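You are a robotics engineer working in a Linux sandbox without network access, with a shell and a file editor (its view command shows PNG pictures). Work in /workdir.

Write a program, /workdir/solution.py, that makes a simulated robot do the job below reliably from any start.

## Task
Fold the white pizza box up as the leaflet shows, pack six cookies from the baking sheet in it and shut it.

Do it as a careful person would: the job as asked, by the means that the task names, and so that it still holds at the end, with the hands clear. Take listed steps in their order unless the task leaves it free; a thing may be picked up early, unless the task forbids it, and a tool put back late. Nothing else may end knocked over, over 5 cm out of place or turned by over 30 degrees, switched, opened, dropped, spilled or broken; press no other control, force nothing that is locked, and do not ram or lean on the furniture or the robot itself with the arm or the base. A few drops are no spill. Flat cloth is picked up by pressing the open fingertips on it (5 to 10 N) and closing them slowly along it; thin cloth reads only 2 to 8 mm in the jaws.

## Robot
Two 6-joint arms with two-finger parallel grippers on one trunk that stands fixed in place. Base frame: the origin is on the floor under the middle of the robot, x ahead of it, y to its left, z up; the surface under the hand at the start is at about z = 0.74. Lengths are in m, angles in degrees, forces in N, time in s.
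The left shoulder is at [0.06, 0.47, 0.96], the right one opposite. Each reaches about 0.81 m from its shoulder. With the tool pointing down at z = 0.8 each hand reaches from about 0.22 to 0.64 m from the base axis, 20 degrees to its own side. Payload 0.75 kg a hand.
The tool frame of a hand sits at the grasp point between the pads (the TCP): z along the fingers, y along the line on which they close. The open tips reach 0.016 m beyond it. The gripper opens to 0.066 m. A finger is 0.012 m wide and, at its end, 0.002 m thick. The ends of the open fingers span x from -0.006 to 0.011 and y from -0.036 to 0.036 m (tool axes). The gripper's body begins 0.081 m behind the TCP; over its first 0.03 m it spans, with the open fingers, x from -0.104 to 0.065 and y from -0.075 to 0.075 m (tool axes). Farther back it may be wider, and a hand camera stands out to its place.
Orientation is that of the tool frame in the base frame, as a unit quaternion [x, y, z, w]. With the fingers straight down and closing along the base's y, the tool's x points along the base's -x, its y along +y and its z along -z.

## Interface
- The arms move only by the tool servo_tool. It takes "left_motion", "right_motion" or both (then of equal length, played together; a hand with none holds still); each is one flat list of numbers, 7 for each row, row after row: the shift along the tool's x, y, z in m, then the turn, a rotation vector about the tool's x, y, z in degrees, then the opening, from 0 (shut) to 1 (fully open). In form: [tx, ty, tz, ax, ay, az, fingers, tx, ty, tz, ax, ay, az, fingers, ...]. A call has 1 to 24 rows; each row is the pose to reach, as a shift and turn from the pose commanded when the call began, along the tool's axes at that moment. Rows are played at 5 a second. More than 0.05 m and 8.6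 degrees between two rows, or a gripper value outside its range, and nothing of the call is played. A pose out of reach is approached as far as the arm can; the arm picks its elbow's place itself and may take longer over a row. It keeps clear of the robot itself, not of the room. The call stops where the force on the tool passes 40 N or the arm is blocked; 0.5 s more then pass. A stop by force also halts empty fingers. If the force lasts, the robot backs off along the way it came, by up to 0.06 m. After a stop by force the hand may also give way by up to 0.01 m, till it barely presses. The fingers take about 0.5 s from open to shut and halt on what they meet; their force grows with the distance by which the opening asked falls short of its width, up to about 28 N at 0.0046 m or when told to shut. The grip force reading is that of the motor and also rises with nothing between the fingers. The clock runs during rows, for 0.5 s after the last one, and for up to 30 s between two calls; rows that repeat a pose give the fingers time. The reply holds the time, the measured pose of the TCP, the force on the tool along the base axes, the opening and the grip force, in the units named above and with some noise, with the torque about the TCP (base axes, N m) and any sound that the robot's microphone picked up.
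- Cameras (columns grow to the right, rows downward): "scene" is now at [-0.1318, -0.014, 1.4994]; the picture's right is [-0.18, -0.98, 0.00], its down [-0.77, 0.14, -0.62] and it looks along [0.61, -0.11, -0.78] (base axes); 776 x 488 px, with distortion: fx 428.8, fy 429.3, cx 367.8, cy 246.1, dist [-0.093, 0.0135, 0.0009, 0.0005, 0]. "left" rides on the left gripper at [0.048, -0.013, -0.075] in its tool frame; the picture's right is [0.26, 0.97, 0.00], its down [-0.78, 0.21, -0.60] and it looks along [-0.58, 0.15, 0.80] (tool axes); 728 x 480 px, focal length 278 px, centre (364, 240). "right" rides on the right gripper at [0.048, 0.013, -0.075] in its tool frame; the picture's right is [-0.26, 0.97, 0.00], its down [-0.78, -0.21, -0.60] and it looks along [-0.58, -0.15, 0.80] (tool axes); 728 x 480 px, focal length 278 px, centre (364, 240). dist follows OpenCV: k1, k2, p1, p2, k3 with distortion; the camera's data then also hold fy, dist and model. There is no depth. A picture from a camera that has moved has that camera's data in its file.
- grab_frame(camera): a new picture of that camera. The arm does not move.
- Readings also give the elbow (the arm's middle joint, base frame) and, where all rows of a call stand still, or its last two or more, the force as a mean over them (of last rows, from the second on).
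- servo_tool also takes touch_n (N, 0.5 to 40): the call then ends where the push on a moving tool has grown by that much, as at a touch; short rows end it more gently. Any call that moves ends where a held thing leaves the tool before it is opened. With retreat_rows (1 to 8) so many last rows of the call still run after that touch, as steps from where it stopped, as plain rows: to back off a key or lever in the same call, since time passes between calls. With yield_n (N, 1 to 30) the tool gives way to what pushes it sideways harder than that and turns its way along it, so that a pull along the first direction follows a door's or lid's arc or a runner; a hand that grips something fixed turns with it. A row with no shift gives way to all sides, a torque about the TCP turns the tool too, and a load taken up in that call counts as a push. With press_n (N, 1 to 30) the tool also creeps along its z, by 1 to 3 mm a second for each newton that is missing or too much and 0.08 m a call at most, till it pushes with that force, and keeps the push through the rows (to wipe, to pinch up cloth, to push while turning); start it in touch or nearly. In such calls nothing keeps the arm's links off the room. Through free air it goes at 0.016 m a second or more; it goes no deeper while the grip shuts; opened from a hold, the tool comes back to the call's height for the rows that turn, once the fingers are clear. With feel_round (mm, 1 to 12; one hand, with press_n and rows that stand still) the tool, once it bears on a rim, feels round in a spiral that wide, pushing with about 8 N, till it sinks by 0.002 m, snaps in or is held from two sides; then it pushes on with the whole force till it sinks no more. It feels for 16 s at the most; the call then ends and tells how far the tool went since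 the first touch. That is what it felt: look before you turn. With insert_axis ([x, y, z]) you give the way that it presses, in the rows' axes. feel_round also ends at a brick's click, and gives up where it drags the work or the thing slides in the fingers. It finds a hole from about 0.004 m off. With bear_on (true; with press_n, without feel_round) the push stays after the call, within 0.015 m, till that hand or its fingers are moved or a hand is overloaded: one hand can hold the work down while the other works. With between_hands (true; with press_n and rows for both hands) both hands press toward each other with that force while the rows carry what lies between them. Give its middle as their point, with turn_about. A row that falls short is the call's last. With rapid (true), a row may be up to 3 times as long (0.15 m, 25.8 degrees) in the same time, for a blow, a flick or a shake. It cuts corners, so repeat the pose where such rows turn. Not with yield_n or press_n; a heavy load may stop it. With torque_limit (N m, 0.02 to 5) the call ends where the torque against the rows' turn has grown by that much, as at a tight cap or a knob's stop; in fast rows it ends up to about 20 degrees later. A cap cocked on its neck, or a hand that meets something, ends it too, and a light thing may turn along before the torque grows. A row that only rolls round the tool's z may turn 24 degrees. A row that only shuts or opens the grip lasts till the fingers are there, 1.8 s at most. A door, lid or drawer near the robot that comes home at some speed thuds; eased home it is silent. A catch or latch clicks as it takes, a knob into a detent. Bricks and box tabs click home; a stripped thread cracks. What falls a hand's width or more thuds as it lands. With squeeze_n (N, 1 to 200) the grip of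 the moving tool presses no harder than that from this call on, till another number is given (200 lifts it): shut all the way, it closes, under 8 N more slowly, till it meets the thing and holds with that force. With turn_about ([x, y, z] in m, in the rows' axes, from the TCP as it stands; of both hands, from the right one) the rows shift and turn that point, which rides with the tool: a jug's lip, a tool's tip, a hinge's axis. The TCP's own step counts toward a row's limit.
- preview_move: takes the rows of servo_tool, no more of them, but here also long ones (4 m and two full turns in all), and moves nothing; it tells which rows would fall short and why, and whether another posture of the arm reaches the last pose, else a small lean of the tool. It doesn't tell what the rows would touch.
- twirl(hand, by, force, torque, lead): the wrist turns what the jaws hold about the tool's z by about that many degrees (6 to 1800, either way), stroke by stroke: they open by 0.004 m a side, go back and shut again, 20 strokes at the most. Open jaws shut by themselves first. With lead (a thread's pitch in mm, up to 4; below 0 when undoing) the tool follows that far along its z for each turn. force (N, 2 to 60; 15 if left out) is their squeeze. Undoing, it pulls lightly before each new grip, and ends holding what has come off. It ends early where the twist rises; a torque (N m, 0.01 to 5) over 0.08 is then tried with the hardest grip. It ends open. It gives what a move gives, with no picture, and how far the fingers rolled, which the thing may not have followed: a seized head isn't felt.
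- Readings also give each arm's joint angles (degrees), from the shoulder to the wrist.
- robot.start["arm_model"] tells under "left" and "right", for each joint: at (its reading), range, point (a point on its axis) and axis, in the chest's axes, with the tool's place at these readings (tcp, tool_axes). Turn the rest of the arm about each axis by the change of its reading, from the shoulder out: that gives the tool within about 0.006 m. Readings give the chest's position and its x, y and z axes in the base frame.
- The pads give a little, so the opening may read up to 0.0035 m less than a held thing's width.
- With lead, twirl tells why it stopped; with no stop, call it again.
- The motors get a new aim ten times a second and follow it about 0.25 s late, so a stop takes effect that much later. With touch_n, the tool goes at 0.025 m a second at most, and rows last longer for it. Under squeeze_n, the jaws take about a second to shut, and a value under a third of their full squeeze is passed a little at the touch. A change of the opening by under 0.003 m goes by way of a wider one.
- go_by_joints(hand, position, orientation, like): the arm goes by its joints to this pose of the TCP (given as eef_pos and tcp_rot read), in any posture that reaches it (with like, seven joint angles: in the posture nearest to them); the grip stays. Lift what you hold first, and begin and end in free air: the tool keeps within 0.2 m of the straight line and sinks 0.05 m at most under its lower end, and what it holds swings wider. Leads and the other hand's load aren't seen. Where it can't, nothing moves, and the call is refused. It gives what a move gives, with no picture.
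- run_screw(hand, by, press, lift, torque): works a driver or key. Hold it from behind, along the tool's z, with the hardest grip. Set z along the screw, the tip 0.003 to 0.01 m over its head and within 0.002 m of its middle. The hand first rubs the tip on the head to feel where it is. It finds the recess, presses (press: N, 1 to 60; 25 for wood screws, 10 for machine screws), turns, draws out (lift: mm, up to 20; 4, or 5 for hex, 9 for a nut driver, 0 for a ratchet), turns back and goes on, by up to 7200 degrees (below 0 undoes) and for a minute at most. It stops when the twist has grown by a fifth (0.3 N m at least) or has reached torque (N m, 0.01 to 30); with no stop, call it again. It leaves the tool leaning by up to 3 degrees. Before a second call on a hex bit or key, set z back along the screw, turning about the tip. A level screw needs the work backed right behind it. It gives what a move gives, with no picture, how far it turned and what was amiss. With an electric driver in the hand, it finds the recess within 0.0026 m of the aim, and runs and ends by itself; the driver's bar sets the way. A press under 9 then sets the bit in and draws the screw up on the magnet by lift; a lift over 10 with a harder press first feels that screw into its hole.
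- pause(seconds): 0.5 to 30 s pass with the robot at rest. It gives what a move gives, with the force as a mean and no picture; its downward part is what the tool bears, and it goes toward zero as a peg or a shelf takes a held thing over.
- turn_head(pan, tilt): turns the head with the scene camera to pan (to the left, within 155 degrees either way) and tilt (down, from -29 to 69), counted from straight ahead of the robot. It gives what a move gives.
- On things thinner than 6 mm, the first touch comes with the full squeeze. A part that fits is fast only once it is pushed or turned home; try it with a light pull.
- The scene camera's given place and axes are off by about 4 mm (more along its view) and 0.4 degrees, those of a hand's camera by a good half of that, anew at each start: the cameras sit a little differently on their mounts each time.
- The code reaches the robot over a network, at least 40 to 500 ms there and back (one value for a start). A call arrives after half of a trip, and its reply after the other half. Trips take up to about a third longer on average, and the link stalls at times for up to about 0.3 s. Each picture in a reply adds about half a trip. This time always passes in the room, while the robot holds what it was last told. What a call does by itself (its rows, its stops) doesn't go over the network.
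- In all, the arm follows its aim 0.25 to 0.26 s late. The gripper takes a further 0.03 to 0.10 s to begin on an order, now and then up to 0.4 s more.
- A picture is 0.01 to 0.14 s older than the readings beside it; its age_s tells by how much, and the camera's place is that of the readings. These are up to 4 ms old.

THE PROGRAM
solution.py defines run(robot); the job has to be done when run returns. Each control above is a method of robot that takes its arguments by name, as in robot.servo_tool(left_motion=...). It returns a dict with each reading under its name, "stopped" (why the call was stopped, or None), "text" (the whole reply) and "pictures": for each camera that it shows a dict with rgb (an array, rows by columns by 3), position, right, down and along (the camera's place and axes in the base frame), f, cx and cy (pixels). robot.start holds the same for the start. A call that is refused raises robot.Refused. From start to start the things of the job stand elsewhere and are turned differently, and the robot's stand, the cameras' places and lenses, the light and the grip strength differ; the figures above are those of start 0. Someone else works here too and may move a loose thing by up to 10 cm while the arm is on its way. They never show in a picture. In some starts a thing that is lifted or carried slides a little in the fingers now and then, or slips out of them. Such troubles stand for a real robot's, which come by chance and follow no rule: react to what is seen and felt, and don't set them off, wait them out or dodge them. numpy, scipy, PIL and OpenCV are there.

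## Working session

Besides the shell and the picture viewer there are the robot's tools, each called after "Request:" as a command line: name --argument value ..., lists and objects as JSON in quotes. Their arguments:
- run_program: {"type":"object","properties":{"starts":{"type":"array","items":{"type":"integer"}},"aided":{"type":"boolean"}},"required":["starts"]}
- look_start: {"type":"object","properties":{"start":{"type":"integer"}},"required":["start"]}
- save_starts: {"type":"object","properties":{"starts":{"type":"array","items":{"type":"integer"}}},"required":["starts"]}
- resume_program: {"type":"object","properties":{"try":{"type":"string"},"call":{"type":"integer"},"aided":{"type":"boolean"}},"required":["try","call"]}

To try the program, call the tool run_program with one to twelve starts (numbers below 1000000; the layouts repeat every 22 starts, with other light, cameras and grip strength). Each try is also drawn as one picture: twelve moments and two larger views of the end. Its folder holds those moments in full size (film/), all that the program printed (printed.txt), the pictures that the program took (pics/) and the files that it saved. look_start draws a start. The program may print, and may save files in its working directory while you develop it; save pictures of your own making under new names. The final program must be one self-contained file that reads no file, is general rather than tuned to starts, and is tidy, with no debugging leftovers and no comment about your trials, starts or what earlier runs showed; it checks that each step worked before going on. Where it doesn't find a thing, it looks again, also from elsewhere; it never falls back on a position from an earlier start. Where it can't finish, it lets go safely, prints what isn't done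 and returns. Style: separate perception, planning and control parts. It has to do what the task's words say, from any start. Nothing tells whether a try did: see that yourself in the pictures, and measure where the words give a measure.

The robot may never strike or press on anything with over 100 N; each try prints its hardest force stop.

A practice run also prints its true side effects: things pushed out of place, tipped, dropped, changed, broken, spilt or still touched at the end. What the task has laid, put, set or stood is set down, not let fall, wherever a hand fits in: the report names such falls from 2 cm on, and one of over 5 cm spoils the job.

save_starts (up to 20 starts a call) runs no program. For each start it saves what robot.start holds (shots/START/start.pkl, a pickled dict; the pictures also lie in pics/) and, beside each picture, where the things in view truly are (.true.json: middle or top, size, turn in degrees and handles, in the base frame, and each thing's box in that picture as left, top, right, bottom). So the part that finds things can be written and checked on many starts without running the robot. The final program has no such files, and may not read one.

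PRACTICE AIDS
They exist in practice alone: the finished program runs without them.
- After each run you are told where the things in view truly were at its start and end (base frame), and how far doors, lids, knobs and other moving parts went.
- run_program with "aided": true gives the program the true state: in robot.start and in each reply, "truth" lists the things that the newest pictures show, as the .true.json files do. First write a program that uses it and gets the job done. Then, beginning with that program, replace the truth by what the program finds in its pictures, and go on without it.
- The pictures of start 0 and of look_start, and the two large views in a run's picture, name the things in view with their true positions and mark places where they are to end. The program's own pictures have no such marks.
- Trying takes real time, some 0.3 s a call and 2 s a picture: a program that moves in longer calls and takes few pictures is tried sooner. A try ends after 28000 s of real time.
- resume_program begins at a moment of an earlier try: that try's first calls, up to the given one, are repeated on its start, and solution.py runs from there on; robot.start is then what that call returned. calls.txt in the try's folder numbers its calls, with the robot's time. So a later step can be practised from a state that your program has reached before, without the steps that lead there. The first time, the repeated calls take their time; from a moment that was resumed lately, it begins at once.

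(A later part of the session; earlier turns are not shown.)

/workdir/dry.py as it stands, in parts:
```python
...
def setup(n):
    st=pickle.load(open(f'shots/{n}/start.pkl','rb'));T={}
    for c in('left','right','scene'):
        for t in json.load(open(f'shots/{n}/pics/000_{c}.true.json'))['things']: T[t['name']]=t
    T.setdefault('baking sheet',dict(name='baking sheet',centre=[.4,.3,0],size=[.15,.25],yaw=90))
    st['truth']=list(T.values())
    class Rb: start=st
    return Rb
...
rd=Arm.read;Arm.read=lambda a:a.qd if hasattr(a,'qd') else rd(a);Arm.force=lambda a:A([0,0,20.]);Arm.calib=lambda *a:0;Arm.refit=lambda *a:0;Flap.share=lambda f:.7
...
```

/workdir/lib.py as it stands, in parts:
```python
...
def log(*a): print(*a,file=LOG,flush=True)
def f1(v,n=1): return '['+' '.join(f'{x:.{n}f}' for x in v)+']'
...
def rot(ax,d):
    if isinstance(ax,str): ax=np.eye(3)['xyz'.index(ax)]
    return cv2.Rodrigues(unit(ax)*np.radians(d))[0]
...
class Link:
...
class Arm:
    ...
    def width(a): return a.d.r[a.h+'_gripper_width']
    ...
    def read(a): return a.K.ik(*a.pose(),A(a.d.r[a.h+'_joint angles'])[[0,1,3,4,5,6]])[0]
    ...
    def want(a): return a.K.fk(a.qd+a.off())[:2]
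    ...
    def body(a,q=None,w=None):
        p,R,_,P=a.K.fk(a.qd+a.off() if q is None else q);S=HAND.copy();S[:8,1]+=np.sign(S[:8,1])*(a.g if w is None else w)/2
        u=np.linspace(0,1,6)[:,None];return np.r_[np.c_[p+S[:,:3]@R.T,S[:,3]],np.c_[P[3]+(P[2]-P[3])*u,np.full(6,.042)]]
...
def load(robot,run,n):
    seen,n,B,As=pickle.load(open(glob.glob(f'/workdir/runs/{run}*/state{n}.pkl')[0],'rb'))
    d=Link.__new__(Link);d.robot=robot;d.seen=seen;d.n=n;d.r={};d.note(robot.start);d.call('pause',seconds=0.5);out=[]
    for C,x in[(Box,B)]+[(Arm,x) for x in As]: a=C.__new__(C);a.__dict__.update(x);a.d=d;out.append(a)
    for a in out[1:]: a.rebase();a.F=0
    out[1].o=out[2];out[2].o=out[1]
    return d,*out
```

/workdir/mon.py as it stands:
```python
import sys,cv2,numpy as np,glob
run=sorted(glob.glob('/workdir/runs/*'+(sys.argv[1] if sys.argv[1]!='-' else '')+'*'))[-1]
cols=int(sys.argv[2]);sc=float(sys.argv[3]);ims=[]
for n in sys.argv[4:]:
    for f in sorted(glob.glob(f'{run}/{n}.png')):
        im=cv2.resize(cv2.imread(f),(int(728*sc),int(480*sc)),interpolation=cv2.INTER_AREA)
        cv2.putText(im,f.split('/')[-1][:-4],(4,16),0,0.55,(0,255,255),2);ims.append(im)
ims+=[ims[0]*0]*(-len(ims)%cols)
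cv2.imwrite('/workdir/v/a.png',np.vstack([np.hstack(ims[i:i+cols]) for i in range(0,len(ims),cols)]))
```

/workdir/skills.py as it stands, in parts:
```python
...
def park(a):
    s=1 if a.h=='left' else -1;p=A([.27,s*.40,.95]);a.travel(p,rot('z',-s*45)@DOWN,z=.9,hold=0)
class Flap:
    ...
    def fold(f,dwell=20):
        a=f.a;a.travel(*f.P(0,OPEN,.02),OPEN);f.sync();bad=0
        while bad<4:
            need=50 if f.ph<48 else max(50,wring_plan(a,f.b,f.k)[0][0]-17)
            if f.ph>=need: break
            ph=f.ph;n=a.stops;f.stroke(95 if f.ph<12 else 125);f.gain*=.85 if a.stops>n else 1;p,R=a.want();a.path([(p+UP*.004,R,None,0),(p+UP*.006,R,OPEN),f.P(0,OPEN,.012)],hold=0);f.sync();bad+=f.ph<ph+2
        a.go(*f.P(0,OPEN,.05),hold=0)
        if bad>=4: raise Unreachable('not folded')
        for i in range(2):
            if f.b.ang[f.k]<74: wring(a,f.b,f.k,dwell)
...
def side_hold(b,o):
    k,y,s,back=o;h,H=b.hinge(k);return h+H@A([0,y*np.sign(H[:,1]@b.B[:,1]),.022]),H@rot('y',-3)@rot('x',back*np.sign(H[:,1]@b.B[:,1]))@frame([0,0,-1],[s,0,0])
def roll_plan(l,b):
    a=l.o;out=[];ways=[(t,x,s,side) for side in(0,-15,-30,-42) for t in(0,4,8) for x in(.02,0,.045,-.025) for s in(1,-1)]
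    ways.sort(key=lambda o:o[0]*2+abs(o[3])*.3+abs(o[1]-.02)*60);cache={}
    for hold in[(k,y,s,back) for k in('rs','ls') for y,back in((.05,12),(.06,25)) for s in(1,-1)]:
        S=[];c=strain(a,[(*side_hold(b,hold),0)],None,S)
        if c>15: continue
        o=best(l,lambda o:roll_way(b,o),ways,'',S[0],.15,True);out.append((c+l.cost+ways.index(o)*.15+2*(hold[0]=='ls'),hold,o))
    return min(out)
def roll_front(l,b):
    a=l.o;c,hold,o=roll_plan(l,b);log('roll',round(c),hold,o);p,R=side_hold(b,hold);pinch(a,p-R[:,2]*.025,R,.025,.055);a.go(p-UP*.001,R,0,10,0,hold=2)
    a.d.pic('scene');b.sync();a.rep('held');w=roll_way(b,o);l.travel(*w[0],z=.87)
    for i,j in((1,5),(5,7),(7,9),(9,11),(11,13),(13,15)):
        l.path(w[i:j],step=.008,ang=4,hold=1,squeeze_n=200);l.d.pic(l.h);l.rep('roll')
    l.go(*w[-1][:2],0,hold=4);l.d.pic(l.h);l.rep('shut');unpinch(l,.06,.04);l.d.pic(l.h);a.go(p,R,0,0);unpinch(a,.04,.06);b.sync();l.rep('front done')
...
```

Request:
run_program --starts '[6,0,7,19]' --aided true

```text
start 6: the program ran to its end; ended at 475 s after 245 calls; force stops 1, the hardest at 40 N; side effects: none; picture: runs/050_start6/film.png
truly, at the start (base frame, m): white pizza box middle [0.374, -0.221, 0.741], turned 175.0 degrees; cookie middle [0.397, 0.12, 0.753], turned -47.0 degrees; white pizza box inside top [0.374, -0.223, 0.743], turned 175.0 degrees; cookie middle [0.32, 0.142, 0.753], turned -97.0 degrees; cookie middle [0.343, 0.221, 0.753], turned 3.0 degrees; cookie middle [0.297, 0.064, 0.753], turned 163.0 degrees; cookie middle [0.373, 0.041, 0.753], turned -147.0 degrees; cookie middle [0.42, 0.198, 0.753], turned 53.0 degrees; baking sheet middle [0.358, 0.131, 0.742], turned -17.0 degrees; stand pillar middle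 [0.516, 0.252, 0.789], turned -90.0 degrees; stand pillar middle [0.568, 0.252, 0.789], turned -90.0 degrees; pink ice cream ball middle [0.526, 0.34, 0.771], turned -20.0 degrees; wafer roll middle [0.616, 0.252, 0.783], turned -90.0 degrees; white pizza box inner wall middle [0.391, -0.042, 0.741], turned to 0.0 degrees (shut 90.0, open 0.0); white pizza box wall top middle [0.388, -0.068, 0.741], turned to -0.0 degrees (shut 90.0, open 0.0); white pizza box right front ear middle [0.266, -0.083, 0.741], turned to -0.0 degrees (shut 90.0, open 0.0)
truly, at the end (base frame, m): white pizza box middle [0.401, -0.22, 0.741], turned -175.0 degrees; cookie middle [0.397, 0.12, 0.753], turned -47.0 degrees; white pizza box inside top [0.401, -0.221, 0.743], turned -175.0 degrees; cookie middle [0.32, 0.142, 0.753], turned -97.0 degrees; cookie middle [0.343, 0.221, 0.753], turned 3.0 degrees; cookie middle [0.297, 0.064, 0.753], turned 163.0 degrees; cookie middle [0.373, 0.041, 0.753], turned -147.0 degrees; cookie middle [0.42, 0.198, 0.753], turned 53.0 degrees; white pizza box lid middle [0.423, -0.465, 0.741], turned to 0.0 degrees (shut 90.0, open 0.0); white pizza box back wall middle [0.412, -0.345, 0.741], turned to -0.0 degrees (shut 90.0, open 0.0); white pizza box left back ear middle [0.483, -0.314, 0.769], turned to 83.0 degrees (shut 90.0, open 0.0); white pizza box right back ear middle [0.336, -0.325, 0.77], turned to 87.1 degrees (shut 90.0, open 0.0); white pizza box left lid wing middle [0.534, -0.458, 0.742], turned to 1.2 degrees (shut 90.0, open 0.0); white pizza box right lid wing middle [0.313, -0.478, 0.742], turned to 0.3 degrees (shut 90.0, open 0.0); white pizza box lid flap middle [0.433, -0.58, 0.742], turned to 0.0 degrees (shut 90.0, open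 0.0); white pizza box left side middle [0.501, -0.211, 0.765], turned to 81.1 degrees (shut 90.0, open 0.0)
truly, parts that move: white pizza box inner wall turns from 90 (shut) to 0 (open) degrees: 0 at the start, 0 to 8.5 on the way, 1.4 at the end; white pizza box wall top turns from 90 (shut) to 0 (open) degrees: -0 at the start, -0.7 to 9.9 on the way, 1.4 at the end; white pizza box right front ear turns from 90 (shut) to 0 (open) degrees: -0 at the start, -0.5 to 154 on the way, 90.4 at the end; white pizza box front wall turns from 90 (shut) to 0 (open) degrees: -0 at the start, -0.5 to 88.4 on the way, 47.5 at the end; white pizza box right side turns from 90 (shut) to 0 (open) degrees: 0 at the start, 0 to 134.5 on the way, 80.1 at the end; white pizza box left side turns from 90 (shut) to 0 (open) degrees: 0 at the start, 0 to 135.8 on the way, 81.1 at the end; white pizza box left front ear turns from 90 (shut) to 0 (open) degrees: -0 at the start, -2 to 157 on the way, 90.1 at the end; white pizza box back wall turns from 90 (shut) to 0 (open) degrees: -0 at the start, -0.8 to 2.5 on the way, -0 at the end

start 0: the program ran to its end; ended at 459 s after 241 calls; force stops 2, the hardest at 40 N; side effects: none; picture: runs/050_start0/film.png
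truly, at the start (base frame, m): white pizza box middle [0.443, -0.223, 0.741], turned -161.0 degrees; cookie middle [0.407, 0.16, 0.753], turned -161.0 degrees; white pizza box inside top [0.443, -0.225, 0.743], turned -161.0 degrees; cookie middle [0.338, 0.068, 0.753], turned 149.0 degrees; cookie middle [0.489, 0.172, 0.753], turned -61.0 degrees; cookie middle [0.501, 0.093, 0.753], turned -11.0 degrees; cookie middle [0.419, 0.081, 0.753], turned -111.0 degrees; cookie middle [0.326, 0.148, 0.753], turned 99.0 degrees; white pizza box right front ear middle [0.288, -0.142, 0.741], turned to -0.0 degrees (shut 90.0, open 0.0); white pizza box front wall middle [0.402, -0.104, 0.741], turned to -0.0 degrees (shut 90.0, open 0.0); white pizza box wall top middle [0.393, -0.078, 0.741], turned to -0.0 degrees (shut 90.0, open 0.0); white pizza box inner wall middle [0.385, -0.053, 0.741], turned to 0.0 degrees (shut 90.0, open 0.0); white pizza box right side middle [0.329, -0.262, 0.741], turned to 0.0 degrees (shut 90.0, open 0.0); baking sheet middle [0.413, 0.12, 0.742], turned -81.0 degrees; white pizza box left front ear middle [0.516, -0.064, 0.741], turned to -0.0 degrees (shut 90.0, open 0.0); white pizza box left side middle [0.557, -0.184, 0.741], turned to 0.0 degrees (shut 90.0, open 0.0)
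truly, at the end (base frame, m): white pizza box middle [0.366, -0.174, 0.742], turned -180.0 degrees; cookie middle [0.407, 0.16, 0.753], turned -161.0 degrees; white pizza box inside top [0.366, -0.176, 0.743], turned -180.0 degrees; cookie middle [0.338, 0.068, 0.753], turned 149.0 degrees; cookie middle [0.489, 0.172, 0.753], turned -61.0 degrees; cookie middle [0.501, 0.093, 0.753], turned -11.0 degrees; cookie middle [0.419, 0.081, 0.753], turned -111.0 degrees; cookie middle [0.326, 0.148, 0.753], turned 99.0 degrees; white pizza box inner wall middle [0.365, -0.021, 0.799], turned to 20.9 degrees (shut 90.0, open 0.0); white pizza box wall top middle [0.365, -0.034, 0.775], turned to 4.3 degrees (shut 90.0, open 0.0); white pizza box front wall middle [0.365, -0.054, 0.757], turned to 40.2 degrees (shut 90.0, open 0.0); white pizza box left front ear middle [0.438, -0.076, 0.771], turned to 90.9 degrees (shut 90.0, open 0.0); white pizza box right front ear middle [0.29, -0.077, 0.773], turned to 90.0 degrees (shut 90.0, open 0.0); white pizza box lid middle [0.367, -0.421, 0.741], turned to 0.0 degrees (shut 90.0, open 0.0); baking sheet middle [0.413, 0.12, 0.742], turned -81.0 degrees; white pizza box back wall middle [0.367, -0.3, 0.742], turned to -0.0 degrees (shut 90.0, open 0.0)
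truly, parts that move: white pizza box right front ear turns from 90 (shut) to 0 (open) degrees: -0 at the start, -1.2 to 156.4 on the way, 90 at the end; white pizza box front wall turns from 90 (shut) to 0 (open) degrees: -0 at the start, -0.4 to 90.5 on the way, 40.2 at the end; white pizza box wall top turns from 90 (shut) to 0 (open) degrees: -0 at the start, -0.5 to 14.9 on the way, 4.3 at the end; white pizza box inner wall turns from 90 (shut) to 0 (open) degrees: 0 at the start, 0 to 41.2 on the way, 20.9 at the end; white pizza box right side turns from 90 (shut) to 0 (open) degrees: 0 at the start, 0 to 134.9 on the way, 74.1 at the end; white pizza box left front ear turns from 90 (shut) to 0 (open) degrees: -0 at the start, -1.2 to 159.6 on the way, 90.9 at the end; white pizza box left side turns from 90 (shut) to 0 (open) degrees: 0 at the start, 0 to 135.2 on the way, 79.2 at the end; white pizza box back wall turns from 90 (shut) to 0 (open) degrees: -0 at the start, -1 to 2.4 on the way, -0 at the end

start 7: the program ran to its end; ended at 252 s after 152 calls; force stops 0; side effects: none; picture: runs/050_start7/film.png
truly, at the start (base frame, m): white pizza box middle [0.468, -0.193, 0.741], turned 178.0 degrees; cookie middle [0.363, 0.145, 0.753], turned 140.0 degrees; white pizza box inside top [0.467, -0.194, 0.743], turned 178.0 degrees; cookie middle [0.446, 0.225, 0.753], turned -170.0 degrees; cookie middle [0.527, 0.145, 0.753], turned -20.0 degrees; cookie middle [0.528, 0.225, 0.753], turned -70.0 degrees; cookie middle [0.364, 0.225, 0.753], turned 90.0 degrees; cookie middle [0.445, 0.145, 0.753], turned -120.0 degrees; white pizza box right front ear middle [0.351, -0.061, 0.741], turned to -0.0 degrees (shut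 90.0, open 0.0); white pizza box wall top middle [0.473, -0.039, 0.741], turned to -0.0 degrees (shut 90.0, open 0.0); white pizza box inner wall middle [0.474, -0.013, 0.741], turned to 0.0 degrees (shut 90.0, open 0.0); white pizza box front wall middle [0.472, -0.067, 0.741], turned to -0.0 degrees (shut 90.0, open 0.0); white pizza box right side middle [0.347, -0.188, 0.741], turned to 0.0 degrees (shut 90.0, open 0.0); baking sheet middle [0.445, 0.185, 0.742], turned -90.0 degrees; white pizza box left front ear middle [0.592, -0.069, 0.741], turned to -0.0 degrees (shut 90.0, open 0.0); white pizza box right back ear middle [0.343, -0.314, 0.741], turned to 0.0 degrees (shut 90.0, open 0.0)
truly, at the end (base frame, m): white pizza box middle [0.357, -0.184, 0.741], turned 177.0 degrees; cookie middle [0.363, 0.145, 0.753], turned 140.0 degrees; white pizza box inside top [0.356, -0.186, 0.743], turned 177.0 degrees; cookie middle [0.446, 0.225, 0.753], turned -170.0 degrees; cookie middle [0.527, 0.145, 0.753], turned -20.0 degrees; cookie middle [0.528, 0.225, 0.753], turned -70.0 degrees; cookie middle [0.364, 0.225, 0.753], turned 90.0 degrees; cookie middle [0.445, 0.145, 0.753], turned -120.0 degrees; white pizza box left side middle [0.477, -0.19, 0.744], turned to 5.2 degrees (shut 90.0, open 0.0); white pizza box left front ear middle [0.482, -0.062, 0.744], turned to 0.2 degrees (shut 90.0, open 0.0); white pizza box left back ear middle [0.471, -0.315, 0.744], turned to 0.2 degrees (shut 90.0, open 0.0); white pizza box front wall middle [0.362, -0.059, 0.742], turned to 0.2 degrees (shut 90.0, open 0.0); white pizza box back wall middle [0.351, -0.31, 0.741], turned to 0.0 degrees (shut 90.0, open 0.0); white pizza box wall top middle [0.363, -0.031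, 0.742], turned to 0.3 degrees (shut 90.0, open 0.0); white pizza box inner wall middle [0.364, -0.005, 0.742], turned to -0.0 degrees (shut 90.0, open 0.0); white pizza box right side middle [0.256, -0.18, 0.765], turned to 79.9 degrees (shut 90.0, open 0.0)
truly, parts that move: white pizza box right front ear turns from 90 (shut) to 0 (open) degrees: -0 at the start, -1.2 to -0 on the way, -1.1 at the end; white pizza box wall top turns from 90 (shut) to 0 (open) degrees: -0 at the start, -0 to 0.5 on the way, 0.3 at the end; white pizza box inner wall turns from 90 (shut) to 0 (open) degrees: 0 at the start, 0 to 0 on the way, -0 at the end; white pizza box front wall turns from 90 (shut) to 0 (open) degrees: -0 at the start, -0.1 to 0.5 on the way, 0.2 at the end; white pizza box right side turns from 90 (shut) to 0 (open) degrees: 0 at the start, 0 to 135.2 on the way, 79.9 at the end; white pizza box left front ear turns from 90 (shut) to 0 (open) degrees: -0 at the start, -0 to 0.2 on the way, 0.2 at the end; white pizza box right back ear turns from 90 (shut) to 0 (open) degrees: 0 at the start, -1.2 to 0.1 on the way, -1.2 at the end; white pizza box left side turns from 90 (shut) to 0 (open) degrees: 0 at the start, 0 to 23.5 on the way, 5.2 at the end

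start 19: the program ran to its end; ended at 571 s after 250 calls; force stops 2, the hardest at 41 N; side effects: none; picture: runs/050_start19/film.png
truly, at the start (base frame, m): white pizza box middle [0.448, -0.24, 0.741], turned -175.0 degrees; cookie middle [0.585, 0.194, 0.753], turned -17.0 degrees; white pizza box inside top [0.448, -0.242, 0.743], turned -175.0 degrees; cookie middle [0.51, 0.162, 0.753], turned 83.0 degrees; cookie middle [0.434, 0.13, 0.753], turned -177.0 degrees; cookie middle [0.541, 0.088, 0.753], turned 33.0 degrees; cookie middle [0.466, 0.056, 0.753], turned 133.0 degrees; cookie middle [0.616, 0.12, 0.753], turned -67.0 degrees; white pizza box front wall middle [0.437, -0.115, 0.741], turned to -0.0 degrees (shut 90.0, open 0.0); white pizza box right front ear middle [0.316, -0.124, 0.741], turned to -0.0 degrees (shut 90.0, open 0.0); white pizza box wall top middle [0.434, -0.088, 0.741], turned to -0.0 degrees (shut 90.0, open 0.0); white pizza box inner wall middle [0.432, -0.061, 0.741], turned to 0.0 degrees (shut 90.0, open 0.0); white pizza box right side middle [0.328, -0.251, 0.741], turned to 0.0 degrees (shut 90.0, open 0.0); white pizza box left front ear middle [0.556, -0.103, 0.741], turned to -0.0 degrees (shut 90.0, open 0.0); baking sheet middle [0.525, 0.125, 0.742], turned 113.0 degrees; white pizza box left side middle [0.568, -0.229, 0.741], turned to 0.0 degrees (shut 90.0, open 0.0)
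truly, at the end (base frame, m): white pizza box middle [0.343, -0.143, 0.742], turned -178.0 degrees; cookie middle [0.585, 0.194, 0.753], turned -17.0 degrees; white pizza box inside top [0.343, -0.145, 0.743], turned -178.0 degrees; cookie middle [0.51, 0.162, 0.753], turned 83.0 degrees; cookie middle [0.434, 0.13, 0.753], turned -177.0 degrees; cookie middle [0.541, 0.088, 0.753], turned 33.0 degrees; cookie middle [0.466, 0.056, 0.753], turned 133.0 degrees; cookie middle [0.616, 0.12, 0.753], turned -67.0 degrees; white pizza box lid middle [0.352, -0.389, 0.741], turned to 0.0 degrees (shut 90.0, open 0.0); white pizza box back wall middle [0.348, -0.269, 0.742], turned to -0.0 degrees (shut 90.0, open 0.0); white pizza box left back ear middle [0.421, -0.242, 0.77], turned to 82.9 degrees (shut 90.0, open 0.0); white pizza box right back ear middle [0.266, -0.248, 0.774], turned to 82.9 degrees (shut 90.0, open 0.0); white pizza box left lid wing middle [0.463, -0.388, 0.742], turned to 0.2 degrees (shut 90.0, open 0.0); white pizza box right lid wing middle [0.241, -0.397, 0.742], turned to 0.1 degrees (shut 90.0, open 0.0); white pizza box lid flap middle [0.356, -0.505, 0.742], turned to 0.0 degrees (shut 90.0, open 0.0); white pizza box left side middle [0.444, -0.139, 0.765], turned to 79.1 degrees (shut 90.0, open 0.0)
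truly, parts that move: white pizza box front wall turns from 90 (shut) to 0 (open) degrees: -0 at the start, -0.4 to 89 on the way, 32.6 at the end; white pizza box right front ear turns from 90 (shut) to 0 (open) degrees: -0 at the start, -0.5 to 156.8 on the way, 89.5 at the end; white pizza box wall top turns from 90 (shut) to 0 (open) degrees: -0 at the start, -0.1 to 8.5 on the way, -0 at the end; white pizza box inner wall turns from 90 (shut) to 0 (open) degrees: 0 at the start, 0 to 7.4 on the way, 0.4 at the end; white pizza box right side turns from 90 (shut) to 0 (open) degrees: 0 at the start, 0 to 134.6 on the way, 67.2 at the end; white pizza box left front ear turns from 90 (shut) to 0 (open) degrees: -0 at the start, -0.7 to 160.1 on the way, 89.4 at the end; white pizza box left side turns from 90 (shut) to 0 (open) degrees: 0 at the start, 0 to 134.7 on the way, 79.1 at the end; white pizza box back wall turns from 90 (shut) to 0 (open) degrees: -0 at the start, -0.6 to 0.5 on the way, -0 at the end
```

```bash
cd /workdir; for s in 6 0 19; do ./lg 050_start$s | sed -n '/#front/,$p' | cut -c1-200; done; ./lg 050_start7 | tail -14 | cut -c1-200
```

```text
#front
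203 lifted r F [1 -0 -4] w 1.7 34 box[383 -246 761] 179 t9 rbe=87 rs=78 rfe=74 lbe=83 ls=81
206 slipped (96, 44, 0.04, 1) l F [-2 4 2] w 65.5 0 box[384 -246 762] 179 t9 rbe=87 rs=78 rfe=74 lfe=75
209 half l F [-4 9 2] w 66.0 1 box[391 -251 746] 177 t3 rbe=87 rs=86 iw=8 wt=10 rfe=79 fw=32 bw=2 lfe=75
211 raised l F [-4 10 1] w 65.7 0 box[390 -251 746] 178 t2 rbe=87 rs=86 iw=6 wt=6 rfe=89 fw=88 bw=2 lfe=89
215 front rest l F [1 -2 -2] w 65.5 0 box[380 -140] 178 rbe=87 rs=80 rfe=90 fw=42 lfe=89
roll 5 ('ls', 0.06, -1, 25) (0, 0.045, 1, 0)
223 held r F [-2 -2 7] w 1.6 33 box[381 -137] 178 ls=92 lbe=83 rfe=90 rs=80 lfe=89
226 roll l F [-3 6 0] w 11.4 0 box[381 -137] 178 iw=3 ls=92 lbe=83 wt=4 rfe=90 fw=85 lfe=90
228 roll l F [-7 18 11] w 44.9 0 box[388 -160] -178 iw=8 ls=92 lbe=83 wt=9 fw=82 rfe=89 lfe=90
230 roll l F [-8 24 16] w 43.7 0 box[393 -169] -178 ls=92 fw=88 lbe=83 rfe=91 lfe=90
STOP row 5 left the force on the tool passed i
232 roll l F [-2 2 3] w 40.2 0 box[394 -172] -177 wt=5 iw=5 ls=91 fw=84 lbe=83 rfe=91 lfe=90
234 roll l F [-4 9 2] w 23.1 0 box[394 -174] -177 wt=4 ls=91 rfe=91 iw=4 fw=86 lbe=83 lfe=90
236 roll l F [-2 6 1] w 7.6 0 box[395 -176] -177 rfe=91 ls=91 lbe=83 wt=4 fw=84 iw=4 lfe=90
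238 shut l F [6 -8 -3] w 0.1 24 box[395 -175] -177 rfe=91 ls=91 lbe=83 fw=81 wt=4 iw=3 lfe=90
242 front done l F [0 -2 -2] w 40.1 0 box[401 -219] -175 ls=81 iw=2 wt=2 lfe=90 fw=56 rfe=90 lbe=83
245 #tray r F [5 -0 -0] w 0.1 25 box[401 -220] -175 lbe=83 rbe=87 ls=81
saved 245
#front
200 lifted r F [0 -0 -4] w 1.7 28 box[376 -226 761] 179 t9 rbe=91 rs=77 rfe=76 lbe=84 ls=80
203 slipped (96, 44, 0.04, 1) l F [-3 4 3] w 65.8 0 box[377 -225 762] 179 t9 rbe=91 rs=77 rfe=76 lfe=77
206 half l F [-2 7 -1] w 66.0 0 box[384 -224 746] 178 t2 rbe=91 rs=86 iw=7 wt=9 rfe=81 fw=36 bw=2 lfe=77
208 raised l F [-2 6 1] w 66.0 1 box[382 -222 746] 179 t2 rbe=91 rs=87 iw=6 wt=6 rfe=90 fw=90 bw=2 lfe=91
212 front rest l F [3 -4 -3] w 65.8 0 box[370 -120] 179 rbe=91 rs=80 rfe=90 fw=44 lfe=91
roll 2 ('rs', 0.05, 1, 12) (0, 0, 1, 0)
STOP row 15 right the arm was blocked (hand on t
SHORT right hand out of reach, approached as far as the arm can: row 3 (row 3: the arm would meet the other arm; short by 0.028 m and 6.0 degrees)
SHORT right hand out of reach, approached as far as the arm can: row 1 (row 1: the arm would meet the other arm; short by 0.022 m and 5.0 degrees)
SHORT right hand out of reach, approached as far as the arm can: row 1 (row 1: the arm would meet the other arm; short by 0.024 m and 4.0 degrees)
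219 held r F [5 0 1] w 0.1 22 box[370 -120] 179 rbe=91 rs=80 rfe=90 lbe=84 fw=44
222 roll l F [-3 5 0] w 11.9 0 box[371 -175 747] 179 t3 rs=79 fw=52 rfe=90 rbe=91 lfe=91
224 roll l F [-4 5 1] w 45.9 0 box[371 -195] 179 rs=79 rfe=90 fw=44 lfe=91 rbe=91
226 roll l F [-3 6 2] w 45.9 0 box[371 -195] 179 rs=79 fw=44 rfe=90 lfe=91 rbe=91
228 roll l F [-4 6 2] w 40.2 0 box[371 -197] 179 fw=37 rs=79 rfe=90 lfe=91 rbe=91
230 roll l F [-3 6 4] w 22.0 6 box[370 -192] 179 iw=11 wt=10 fw=28 rs=79 rfe=90 lfe=91 rbe=91
STOP row 5 left the held thing left the tool; 
232 roll l F [5 -7 2] w 8.8 2 box[370 -184] 179 iw=41 wt=15 fw=18 rs=79 rfe=90 lfe=91 rbe=91
234 shut l F [-3 6 2] w 1.9 28 box[372 -175] 180 iw=39 wt=11 fw=38 rs=79 rfe=90 lfe=91 rbe=91
238 front done l F [13 -20 -9] w 40.0 0 box[366 -174] -180 iw=21 wt=4 rs=74 fw=40 rfe=90 lfe=91 rbe=91 ls=79
STOP row 3 left the force on the tool passed i
241 #tray r F [5 1 -1] w 0.0 22 box[366 -174] -180 iw=21 wt=4 fw=40 lfe=91 rfe=90
saved 241
#front
208 lifted r F [0 -0 -4] w 1.7 31 box[380 -240 762] 179 t9 rbe=83 rs=78 rfe=77 lbe=83 ls=80
211 slipped (96, 44, 0.04, 1) l F [-3 5 3] w 66.1 0 box[381 -239 763] 179 t9 rbe=83 rs=78 rfe=77 lfe=78
214 half l F [-4 9 0] w 66.1 0 box[383 -241 745] 177 t1 rbe=83 iw=7 rs=85 wt=8 rfe=79 fw=35 lfe=78
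216 raised l F [-3 8 0] w 66.1 0 box[382 -240 745] 178 t1 rbe=83 rs=86 iw=5 wt=6 rfe=90 fw=89 lfe=89
220 front rest l F [3 -4 -3] w 66.1 0 box[368 -122] 178 rbe=83 rs=80 rfe=90 fw=45 lfe=90
roll 2 ('rs', 0.05, 1, 12) (0, 0, 1, 0)
STOP row 15 right the arm was blocked; the comma
STOP row 3 right the arm was blocked (hand on t
SHORT right hand out of reach, approached as far as the arm can: row 1 (row 1: the arm would meet the other arm; short by 0.026 m and 5.0 degrees)
SHORT right hand out of reach, approached as far as the arm can: row 1 (row 1: the arm would meet the other arm; short by 0.026 m and 5.0 degrees)
228 held r F [1 1 1] w 0.0 23 box[367 -122] 179 rbe=83 rs=68 rfe=90 lbe=83 fw=45
231 roll l F [-3 5 2] w 11.7 0 box[367 -171] 179 rs=68 rbe=83 fw=45 rfe=90 lfe=89
233 roll l F [-4 5 2] w 45.5 0 box[367 -171] 179 rs=68 fw=39 rbe=83 lfe=89 rfe=90
235 roll l F [-4 5 2] w 45.5 0 box[367 -171] 179 rs=68 fw=29 lfe=89 rfe=90 rbe=83
237 roll l F [-3 4 2] w 39.4 0 box[367 -170] 179 rs=68 fw=19 lfe=89 rfe=90 rbe=83
239 roll l F [-4 6 2] w 23.2 0 box[367 -169] 179 fw=20 rs=68 lfe=89 rfe=90 rbe=83
241 roll l F [-6 7 2] w 7.7 0 box[367 -166] 179 fw=20 rs=68 lfe=89 rfe=90 rbe=83 ls=79
243 shut l F [4 -4 0] w 0.1 24 box[367 -169] 179 fw=20 rs=68 lfe=89 rfe=90 rbe=83 ls=79
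247 front done l F [2 -3 -2] w 40.0 0 box[343 -143] -178 rs=67 lfe=89 fw=33 rbe=83 rfe=90 ls=79
250 #tray r F [5 1 -0] w 0.1 24 box[343 -143] -178 lbe=83 rbe=83 ls=79
saved 250
== /workdir/runs/050_start7
36 rs 0 t-2.7 z-0.1 sh[1.1 0.7] F[20 28 22] N17 dt-0.2 w57 top 24 w56 r F [13 7 31] w 55.8 13 box[464 -192] 178 rs=23
46 rs 5 t-2.4 z-0.1 sh[-0.1 0.0] F[17 22] N16 dt0.2 w60 top 62 w52 r F [8 4 24] w 45.9 5 box[475 -193] 177 rs=51
56 rs 18 t-1.7 z0.1 sh[0.0 0.0] F[20 22] N15 dt0.3 w59 top 77 w48 r F [6 3 23] w 46.9 4 box[482 -193] 177 rs=74
65 rs 29 t-1.7 z-0.0 sh[-0.1 -0.0] F[20 23] N15 dt-0.1 w49 top 94 w38 r F [3 2 19] w 28.0 0 box[489 -192] 176 rs=106
75 wring rs 55 [58 136] (0, -1) r F [-7 -5 4] w 2.2 34 box[491 -193] 176 rs=134
79 rest r F [0 0 -4] w 39.9 0 box[493 -192] 175 rs=80
86 carried r F [-0 -0 -3] w 59.8 0 box[345 -189] -180 rs=80
99 ls 0 t-2.3 z0.4 sh[1.0 0.8] F[19 22 22 24] N17 dt-0.1 w57 top 24 w56 r F [5 1 23] w 44.5 0 box[347 -189] 180 rs=80
112 ls 0 t-2.4 z0.1 sh[1.1 0.9] F[20 20 21] N17 dt-0.1 w60 top 24 w58 r F [-0 0 27] w 44.9 0 box[349 -188] 179 rs=80
124 ls 0 t-2.3 z0.2 sh[1.0 0.9] F[21 22] N17 dt0.0 w58 top 24 w57 r F [3 2 25] w 44.8 0 box[352 -188] 179 rs=80
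138 ls 1 t-2.6 z-0.1 sh[1.1 0.7] F[20 18 18 21] N17 dt0.0 w58 top 24 w56 r F [7 4 25] w 55.8 12 box[351 -188] 179 ls=24 rs=80
148 ls 5 t-2.3 z0.1 sh[0.0 0.1] F[20 24] N16 dt0.2 w61 top 62 w54 r F [-0 -1 19] w 38.9 0 box[345 -189] 179 ls=6 rs=80
lib.Unreachable: not folded
```

```bash
cd /workdir; python3 mon.py 050_start6 3 0.7 p223s p226l p228l p230l p232l p234l; grep -n 'roll l' runs/050_start6/log.txt | cut -c1-120
```

```text
56:226 roll l e [3.6 3.8 -1.8] [-0.1 -0.1 0.5] F [-3 6 0] w 11.4 0 box[381 -137 741] 178 iw=3 ls=92 lbe=83 wt=4 rfe=90 f
57:228 roll l e [9.4 4.9 7.2] [-0.0 -0.1 -0.1] F [-7 18 11] w 44.9 0 box[388 -160 741] -178 iw=8 ls=92 lbe=83 wt=9 fw=82
58:230 roll l e [17.1 7.6 2.4] [-0.2 0.3 2.8] F [-8 24 16] w 43.7 0 box[393 -169 741] -178 ls=92 fw=88 lbe=83 rfe=91 lfe
60:232 roll l e [18.1 1.1 18.5] [-1.8 -0.5 2.9] F [-2 2 3] w 40.2 0 box[394 -172 741] -177 wt=5 iw=5 ls=91 fw=84 lbe=83 
61:234 roll l e [9.1 -1.0 13.6] [-1.3 -1.2 0.9] F [-4 9 2] w 23.1 0 box[394 -174 741] -177 wt=4 ls=91 rfe=91 iw=4 fw=86 
62:236 roll l e [-0.6 -0.9 0.3] [0.1 -0.0 -0.2] F [-2 6 1] w 7.6 0 box[395 -176 741] -177 rfe=91 ls=91 lbe=83 wt=4 fw=84
```

View /workdir/v/a.png

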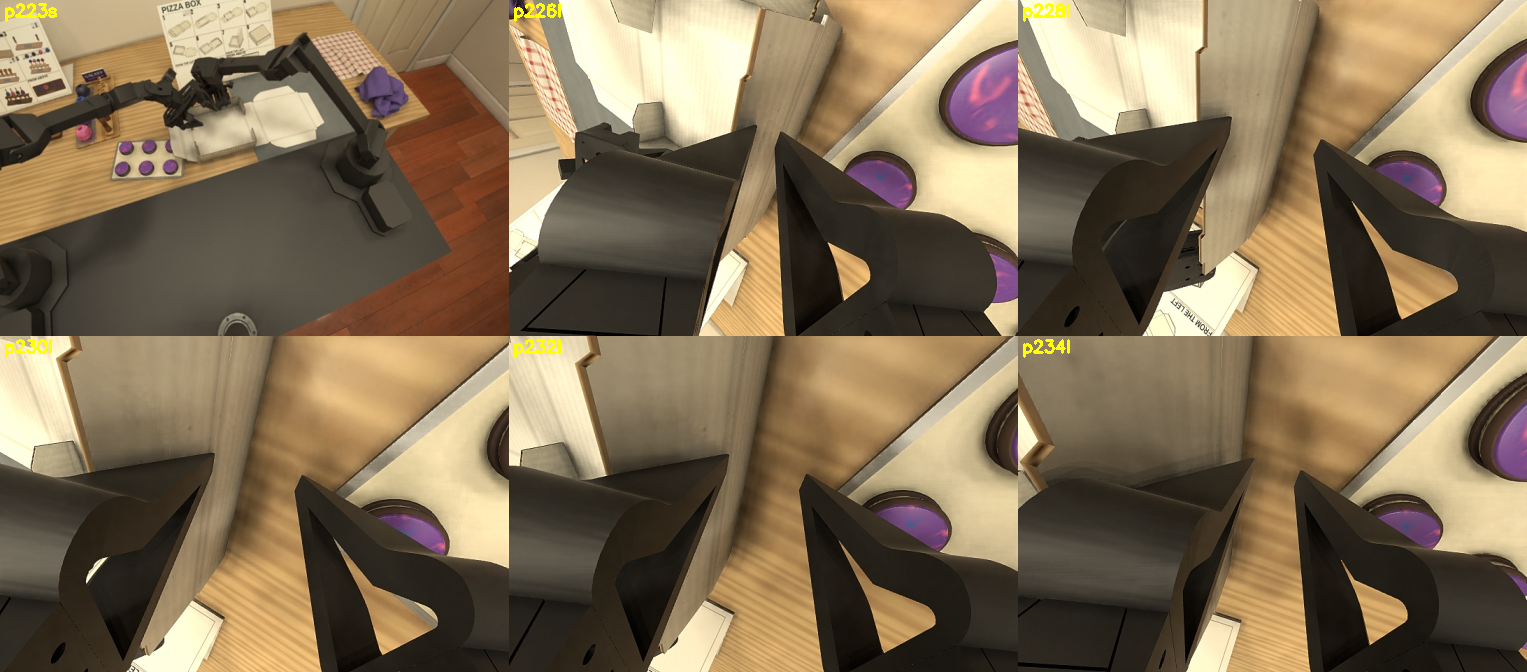

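```bash
cd /workdir; cat > t12.py <<'E'
from dry import *
seen,n,B,As=pickle.load(open('runs/050_start6/state245.pkl','rb'))
d=Link(setup(6));a=Arm(d,'right');l=Arm(d,'left');a.x=As[0]['x'];l.x=As[1]['x']
for f in('p223s','p226l','p228l','p230l','p234l'):
    r=json.load(open(f'runs/050_start6/{f}.json'))['r'];d.r=r;S=[]
    for x in(a,l):
        x.qd=rd(x);S.append(x.body(None,x.width()))
    G=np.linalg.norm(S[0][:,None,:3]-S[1][None,:,:3],axis=2)-S[0][:,None,3]-S[1][None,:,3];i,j=np.unravel_index(G.argmin(),G.shape)
    print(f,round(G.min()*1e3),i,j,f1(a.want()[0]*1e3,0),f1(l.want()[0]*1e3,0),r['right_force'],r['left_force'],r['right_moment'],r['left_moment'])
E
python3 t12.py; ls runs/050_start6/film | head -30; python3 - <<'E'
import cv2,glob,numpy as np
fs=sorted(glob.glob('/workdir/runs/050_start6/film/*.png'));print(fs[-4:],cv2.imread(fs[-1]).shape)
im=cv2.imread('/workdir/runs/050_start6/p223s.png')[40:260,180:520];cv2.imwrite('/workdir/v/a.png',cv2.resize(im,None,fx=3,fy=3,interpolation=cv2.INTER_CUBIC))
E
```

```text
p223s 35 17 15 [474 -202 760] [338 -100 884] [-2.2, -2.0, 7.2] [1.5, -2.4, -0.8] [-0.22, 0.07, 0.04] [-0.04, -0.05, 0.0]
p226l 89 17 15 [474 -202 760] [343 -25 829] [-2.4, -2.9, 7.9] [-3.4, 5.9, 0.5] [0.01, 0.06, 0.03] [-0.05, -0.06, 0.08]
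p228l 82 17 15 [485 -219 760] [348 -39 818] [2.2, -6.5, 6.8] [-7.0, 18.5, 10.9] [0.65, -0.16, 0.91] [-0.41, -0.07, -0.06]
p230l 75 15 15 [490 -227 760] [355 -46 785] [3.5, -11.3, 6.8] [-8.5, 24.5, 15.5] [1.46, -0.35, 1.36] [-1.08, -0.23, 0.18]
p234l 61 15 15 [493 -230 760] [348 -46 776] [3.8, 1.5, 1.3] [-4.4, 9.4, 2.5] [0.11, 0.14, 0.16] [-0.24, -0.13, 0.06]
00_0s.png
01_25s.png
02_48s.png
03_68s.png
04_96s.png
05_143s.png
06_185s.png
07_251s.png
08_304s.png
09_355s.png
10_430s.png
11_475s.png
['/workdir/runs/050_start6/film/08_304s.png', '/workdir/runs/050_start6/film/09_355s.png', '/workdir/runs/050_start6/film/10_430s.png', '/workdir/runs/050_start6/film/11_475s.png'] (400, 640, 3)
```

View /workdir/runs/050_start6/film.png

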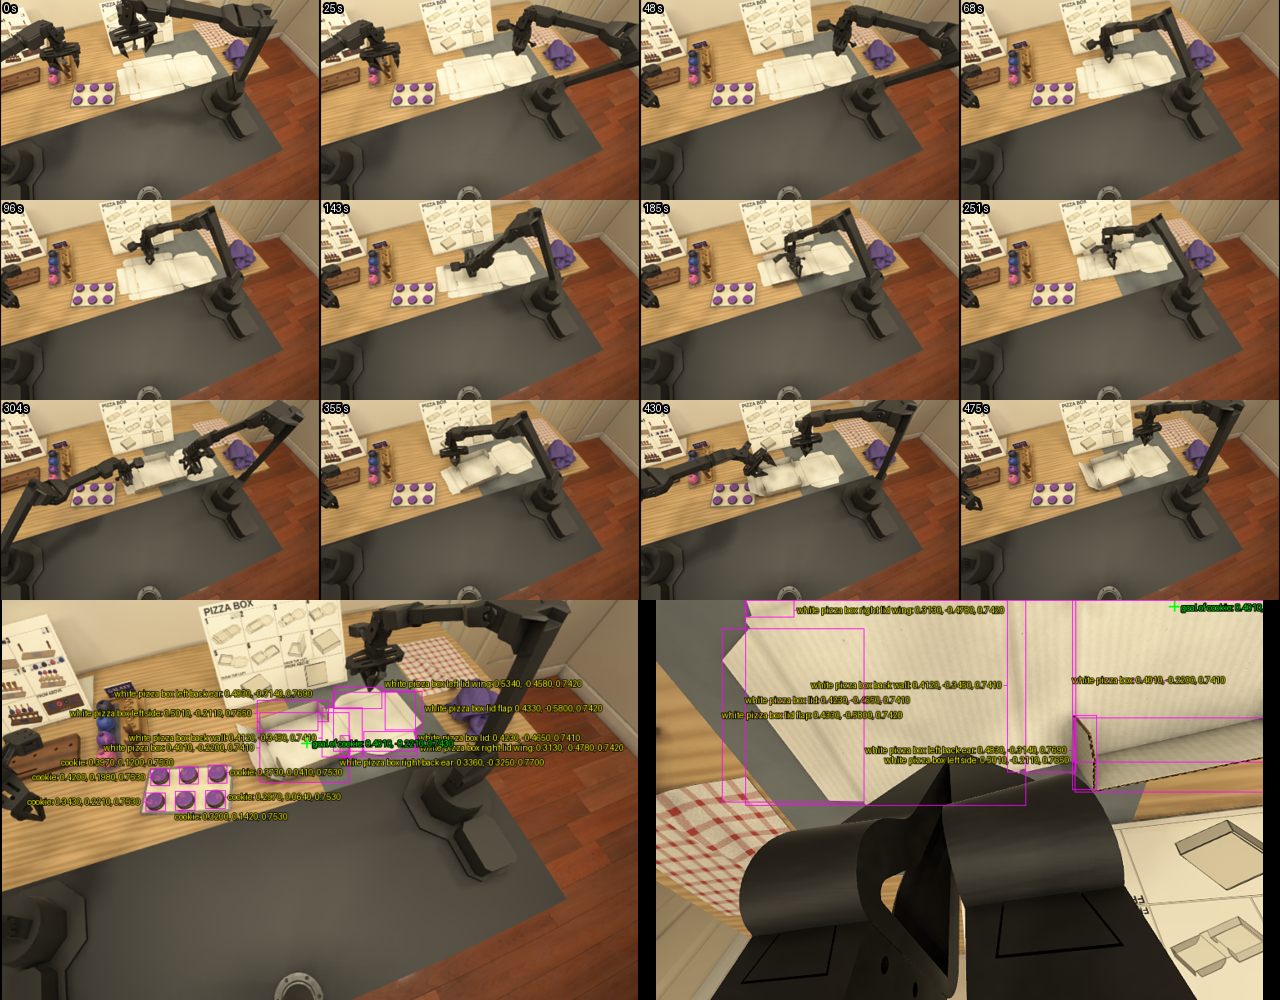

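```bash
cd /workdir; python3 - <<'E'
s=open('skills.py').read()
s=s.replace("@rot('x',back*np.sign(H[:,1]@b.B[:,1]))","@rot('x',-back*np.sign(H[:,1]@b.B[:,1]))")
s=s.replace("for y,back in((.05,12),(.06,25)) for s in(1,-1)]","for y,back in((.03,20),(.055,25)) for s in(1,-1)]")
s=s.replace("log('roll',round(c),hold,o);p,R=side_hold(b,hold);","log('roll',round(c),hold,o);park(l);p,R=side_hold(b,hold);")
s=s.replace("while bad<4:","while bad<7:").replace("if bad>=4:","if bad>=7:")
open('skills.py','w').write(s)
E
cp main_dev.py solution.py; python3 dry.py 6 0 7 19| grep -v '^touch\|^calib\|^  '; grep ' ls 0 \| ls 5 \| ls 1 ' runs/050_start7/log.txt | cut -c1-200; grep calib runs/050_start7/log.txt; python3 mon.py 050_start7 3 0.6 p099r p112r p124r p138r p148r p036r
```

```text
== 6
#front
roll 3 ('rs', 0.055, -1, 25) (0, 0.02, 1, 0)
== 0
#front
roll 3 ('rs', 0.03, 1, 20) (0, 0.02, 1, 0)
== 7
#front
roll 3 ('rs', 0.03, 1, 20) (0, 0.02, 1, 0)
== 19
#front
roll 3 ('rs', 0.03, 1, 20) (0, 0.02, 1, 0)
99 ls 0 t-2.3 z0.4 sh[1.0 0.8] F[19 22 22 24] N17 dt-0.1 w57 top 24 w56 r e [2.5 -1.6 -2.5] [-0.1 0.5 -0.2] F [5 1 23] w 44.5 0 box[347 -189 741] 180 rs=80
112 ls 0 t-2.4 z0.1 sh[1.1 0.9] F[20 20 21] N17 dt-0.1 w60 top 24 w58 r e [-0.8 -2.7 -2.9] [-0.7 0.7 -0.1] F [-0 0 27] w 44.9 0 box[349 -188 741] 179 rs=80
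124 ls 0 t-2.3 z0.2 sh[1.0 0.9] F[21 22] N17 dt0.0 w58 top 24 w57 r e [2.1 -1.6 -2.3] [-0.1 0.3 -0.1] F [3 2 25] w 44.8 0 box[352 -188 741] 179 rs=80
138 ls 1 t-2.6 z-0.1 sh[1.1 0.7] F[20 18 18 21] N17 dt0.0 w58 top 24 w56 r e [5.3 -2.6 -0.2] [0.0 -0.2 -0.1] F [7 4 25] w 55.8 12 box[351 -188 741] 179 ls=24 rs=80
148 ls 5 t-2.3 z0.1 sh[0.0 0.1] F[20 24] N16 dt0.2 w61 top 62 w54 r e [-3.4 -3.3 -7.8] [-0.6 0.7 -0.0] F [-0 -1 19] w 38.9 0 box[345 -189 741] 179 ls=6 rs=80
calib right 211 0.17 [-0.4 -0.2 -0.6 0.8 -0.1 -3.3 -0.1 -0.0 -0.0 0.0 0.0 -0.0]
calib right 82 0.08 [-0.4 -1.0 1.1 0.7 -1.1 -3.4 -0.2 1.0 -0.9 0.0 0.0 -0.0]
calib right 104 0.12 [-0.3 -0.9 1.0 0.5 -1.2 -3.4 0.2 0.6 -0.8 0.1 0.0 -0.0]
calib right 111 0.06 [-0.3 -1.1 1.5 0.4 -1.4 -3.4 -0.3 0.8 -0.9 0.1 0.1 0.0]
calib right 81 0.16 [-0.4 -1.0 1.3 0.4 -1.3 -3.4 -0.2 1.2 -0.6 0.0 0.1 0.0]
calib [-0.4 -0.8 1.5 0.4 -1.6 -3.4 -0.1 1.4 -2.8 0.0 0.1 0.0]
calib left 223 0.21 [-2.7 -0.9 1.0 6.8 0.4 -0.6 0.2 -0.0 -0.0 -0.0 -0.0 -0.0]
calib left 108 0.1 [-2.5 -1.1 1.1 6.6 0.4 -0.3 1.0 0.4 -0.4 0.0 0.0 -0.0]
calib left 182 0.11 [-2.5 -1.3 1.7 6.7 -0.1 -0.4 0.1 0.4 -0.4 0.0 0.0 0.0]
calib [-2.6 -0.8 1.3 6.7 -0.1 -0.4 -0.1 -0.0 -2.9 -0.0 0.0 0.0]
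```

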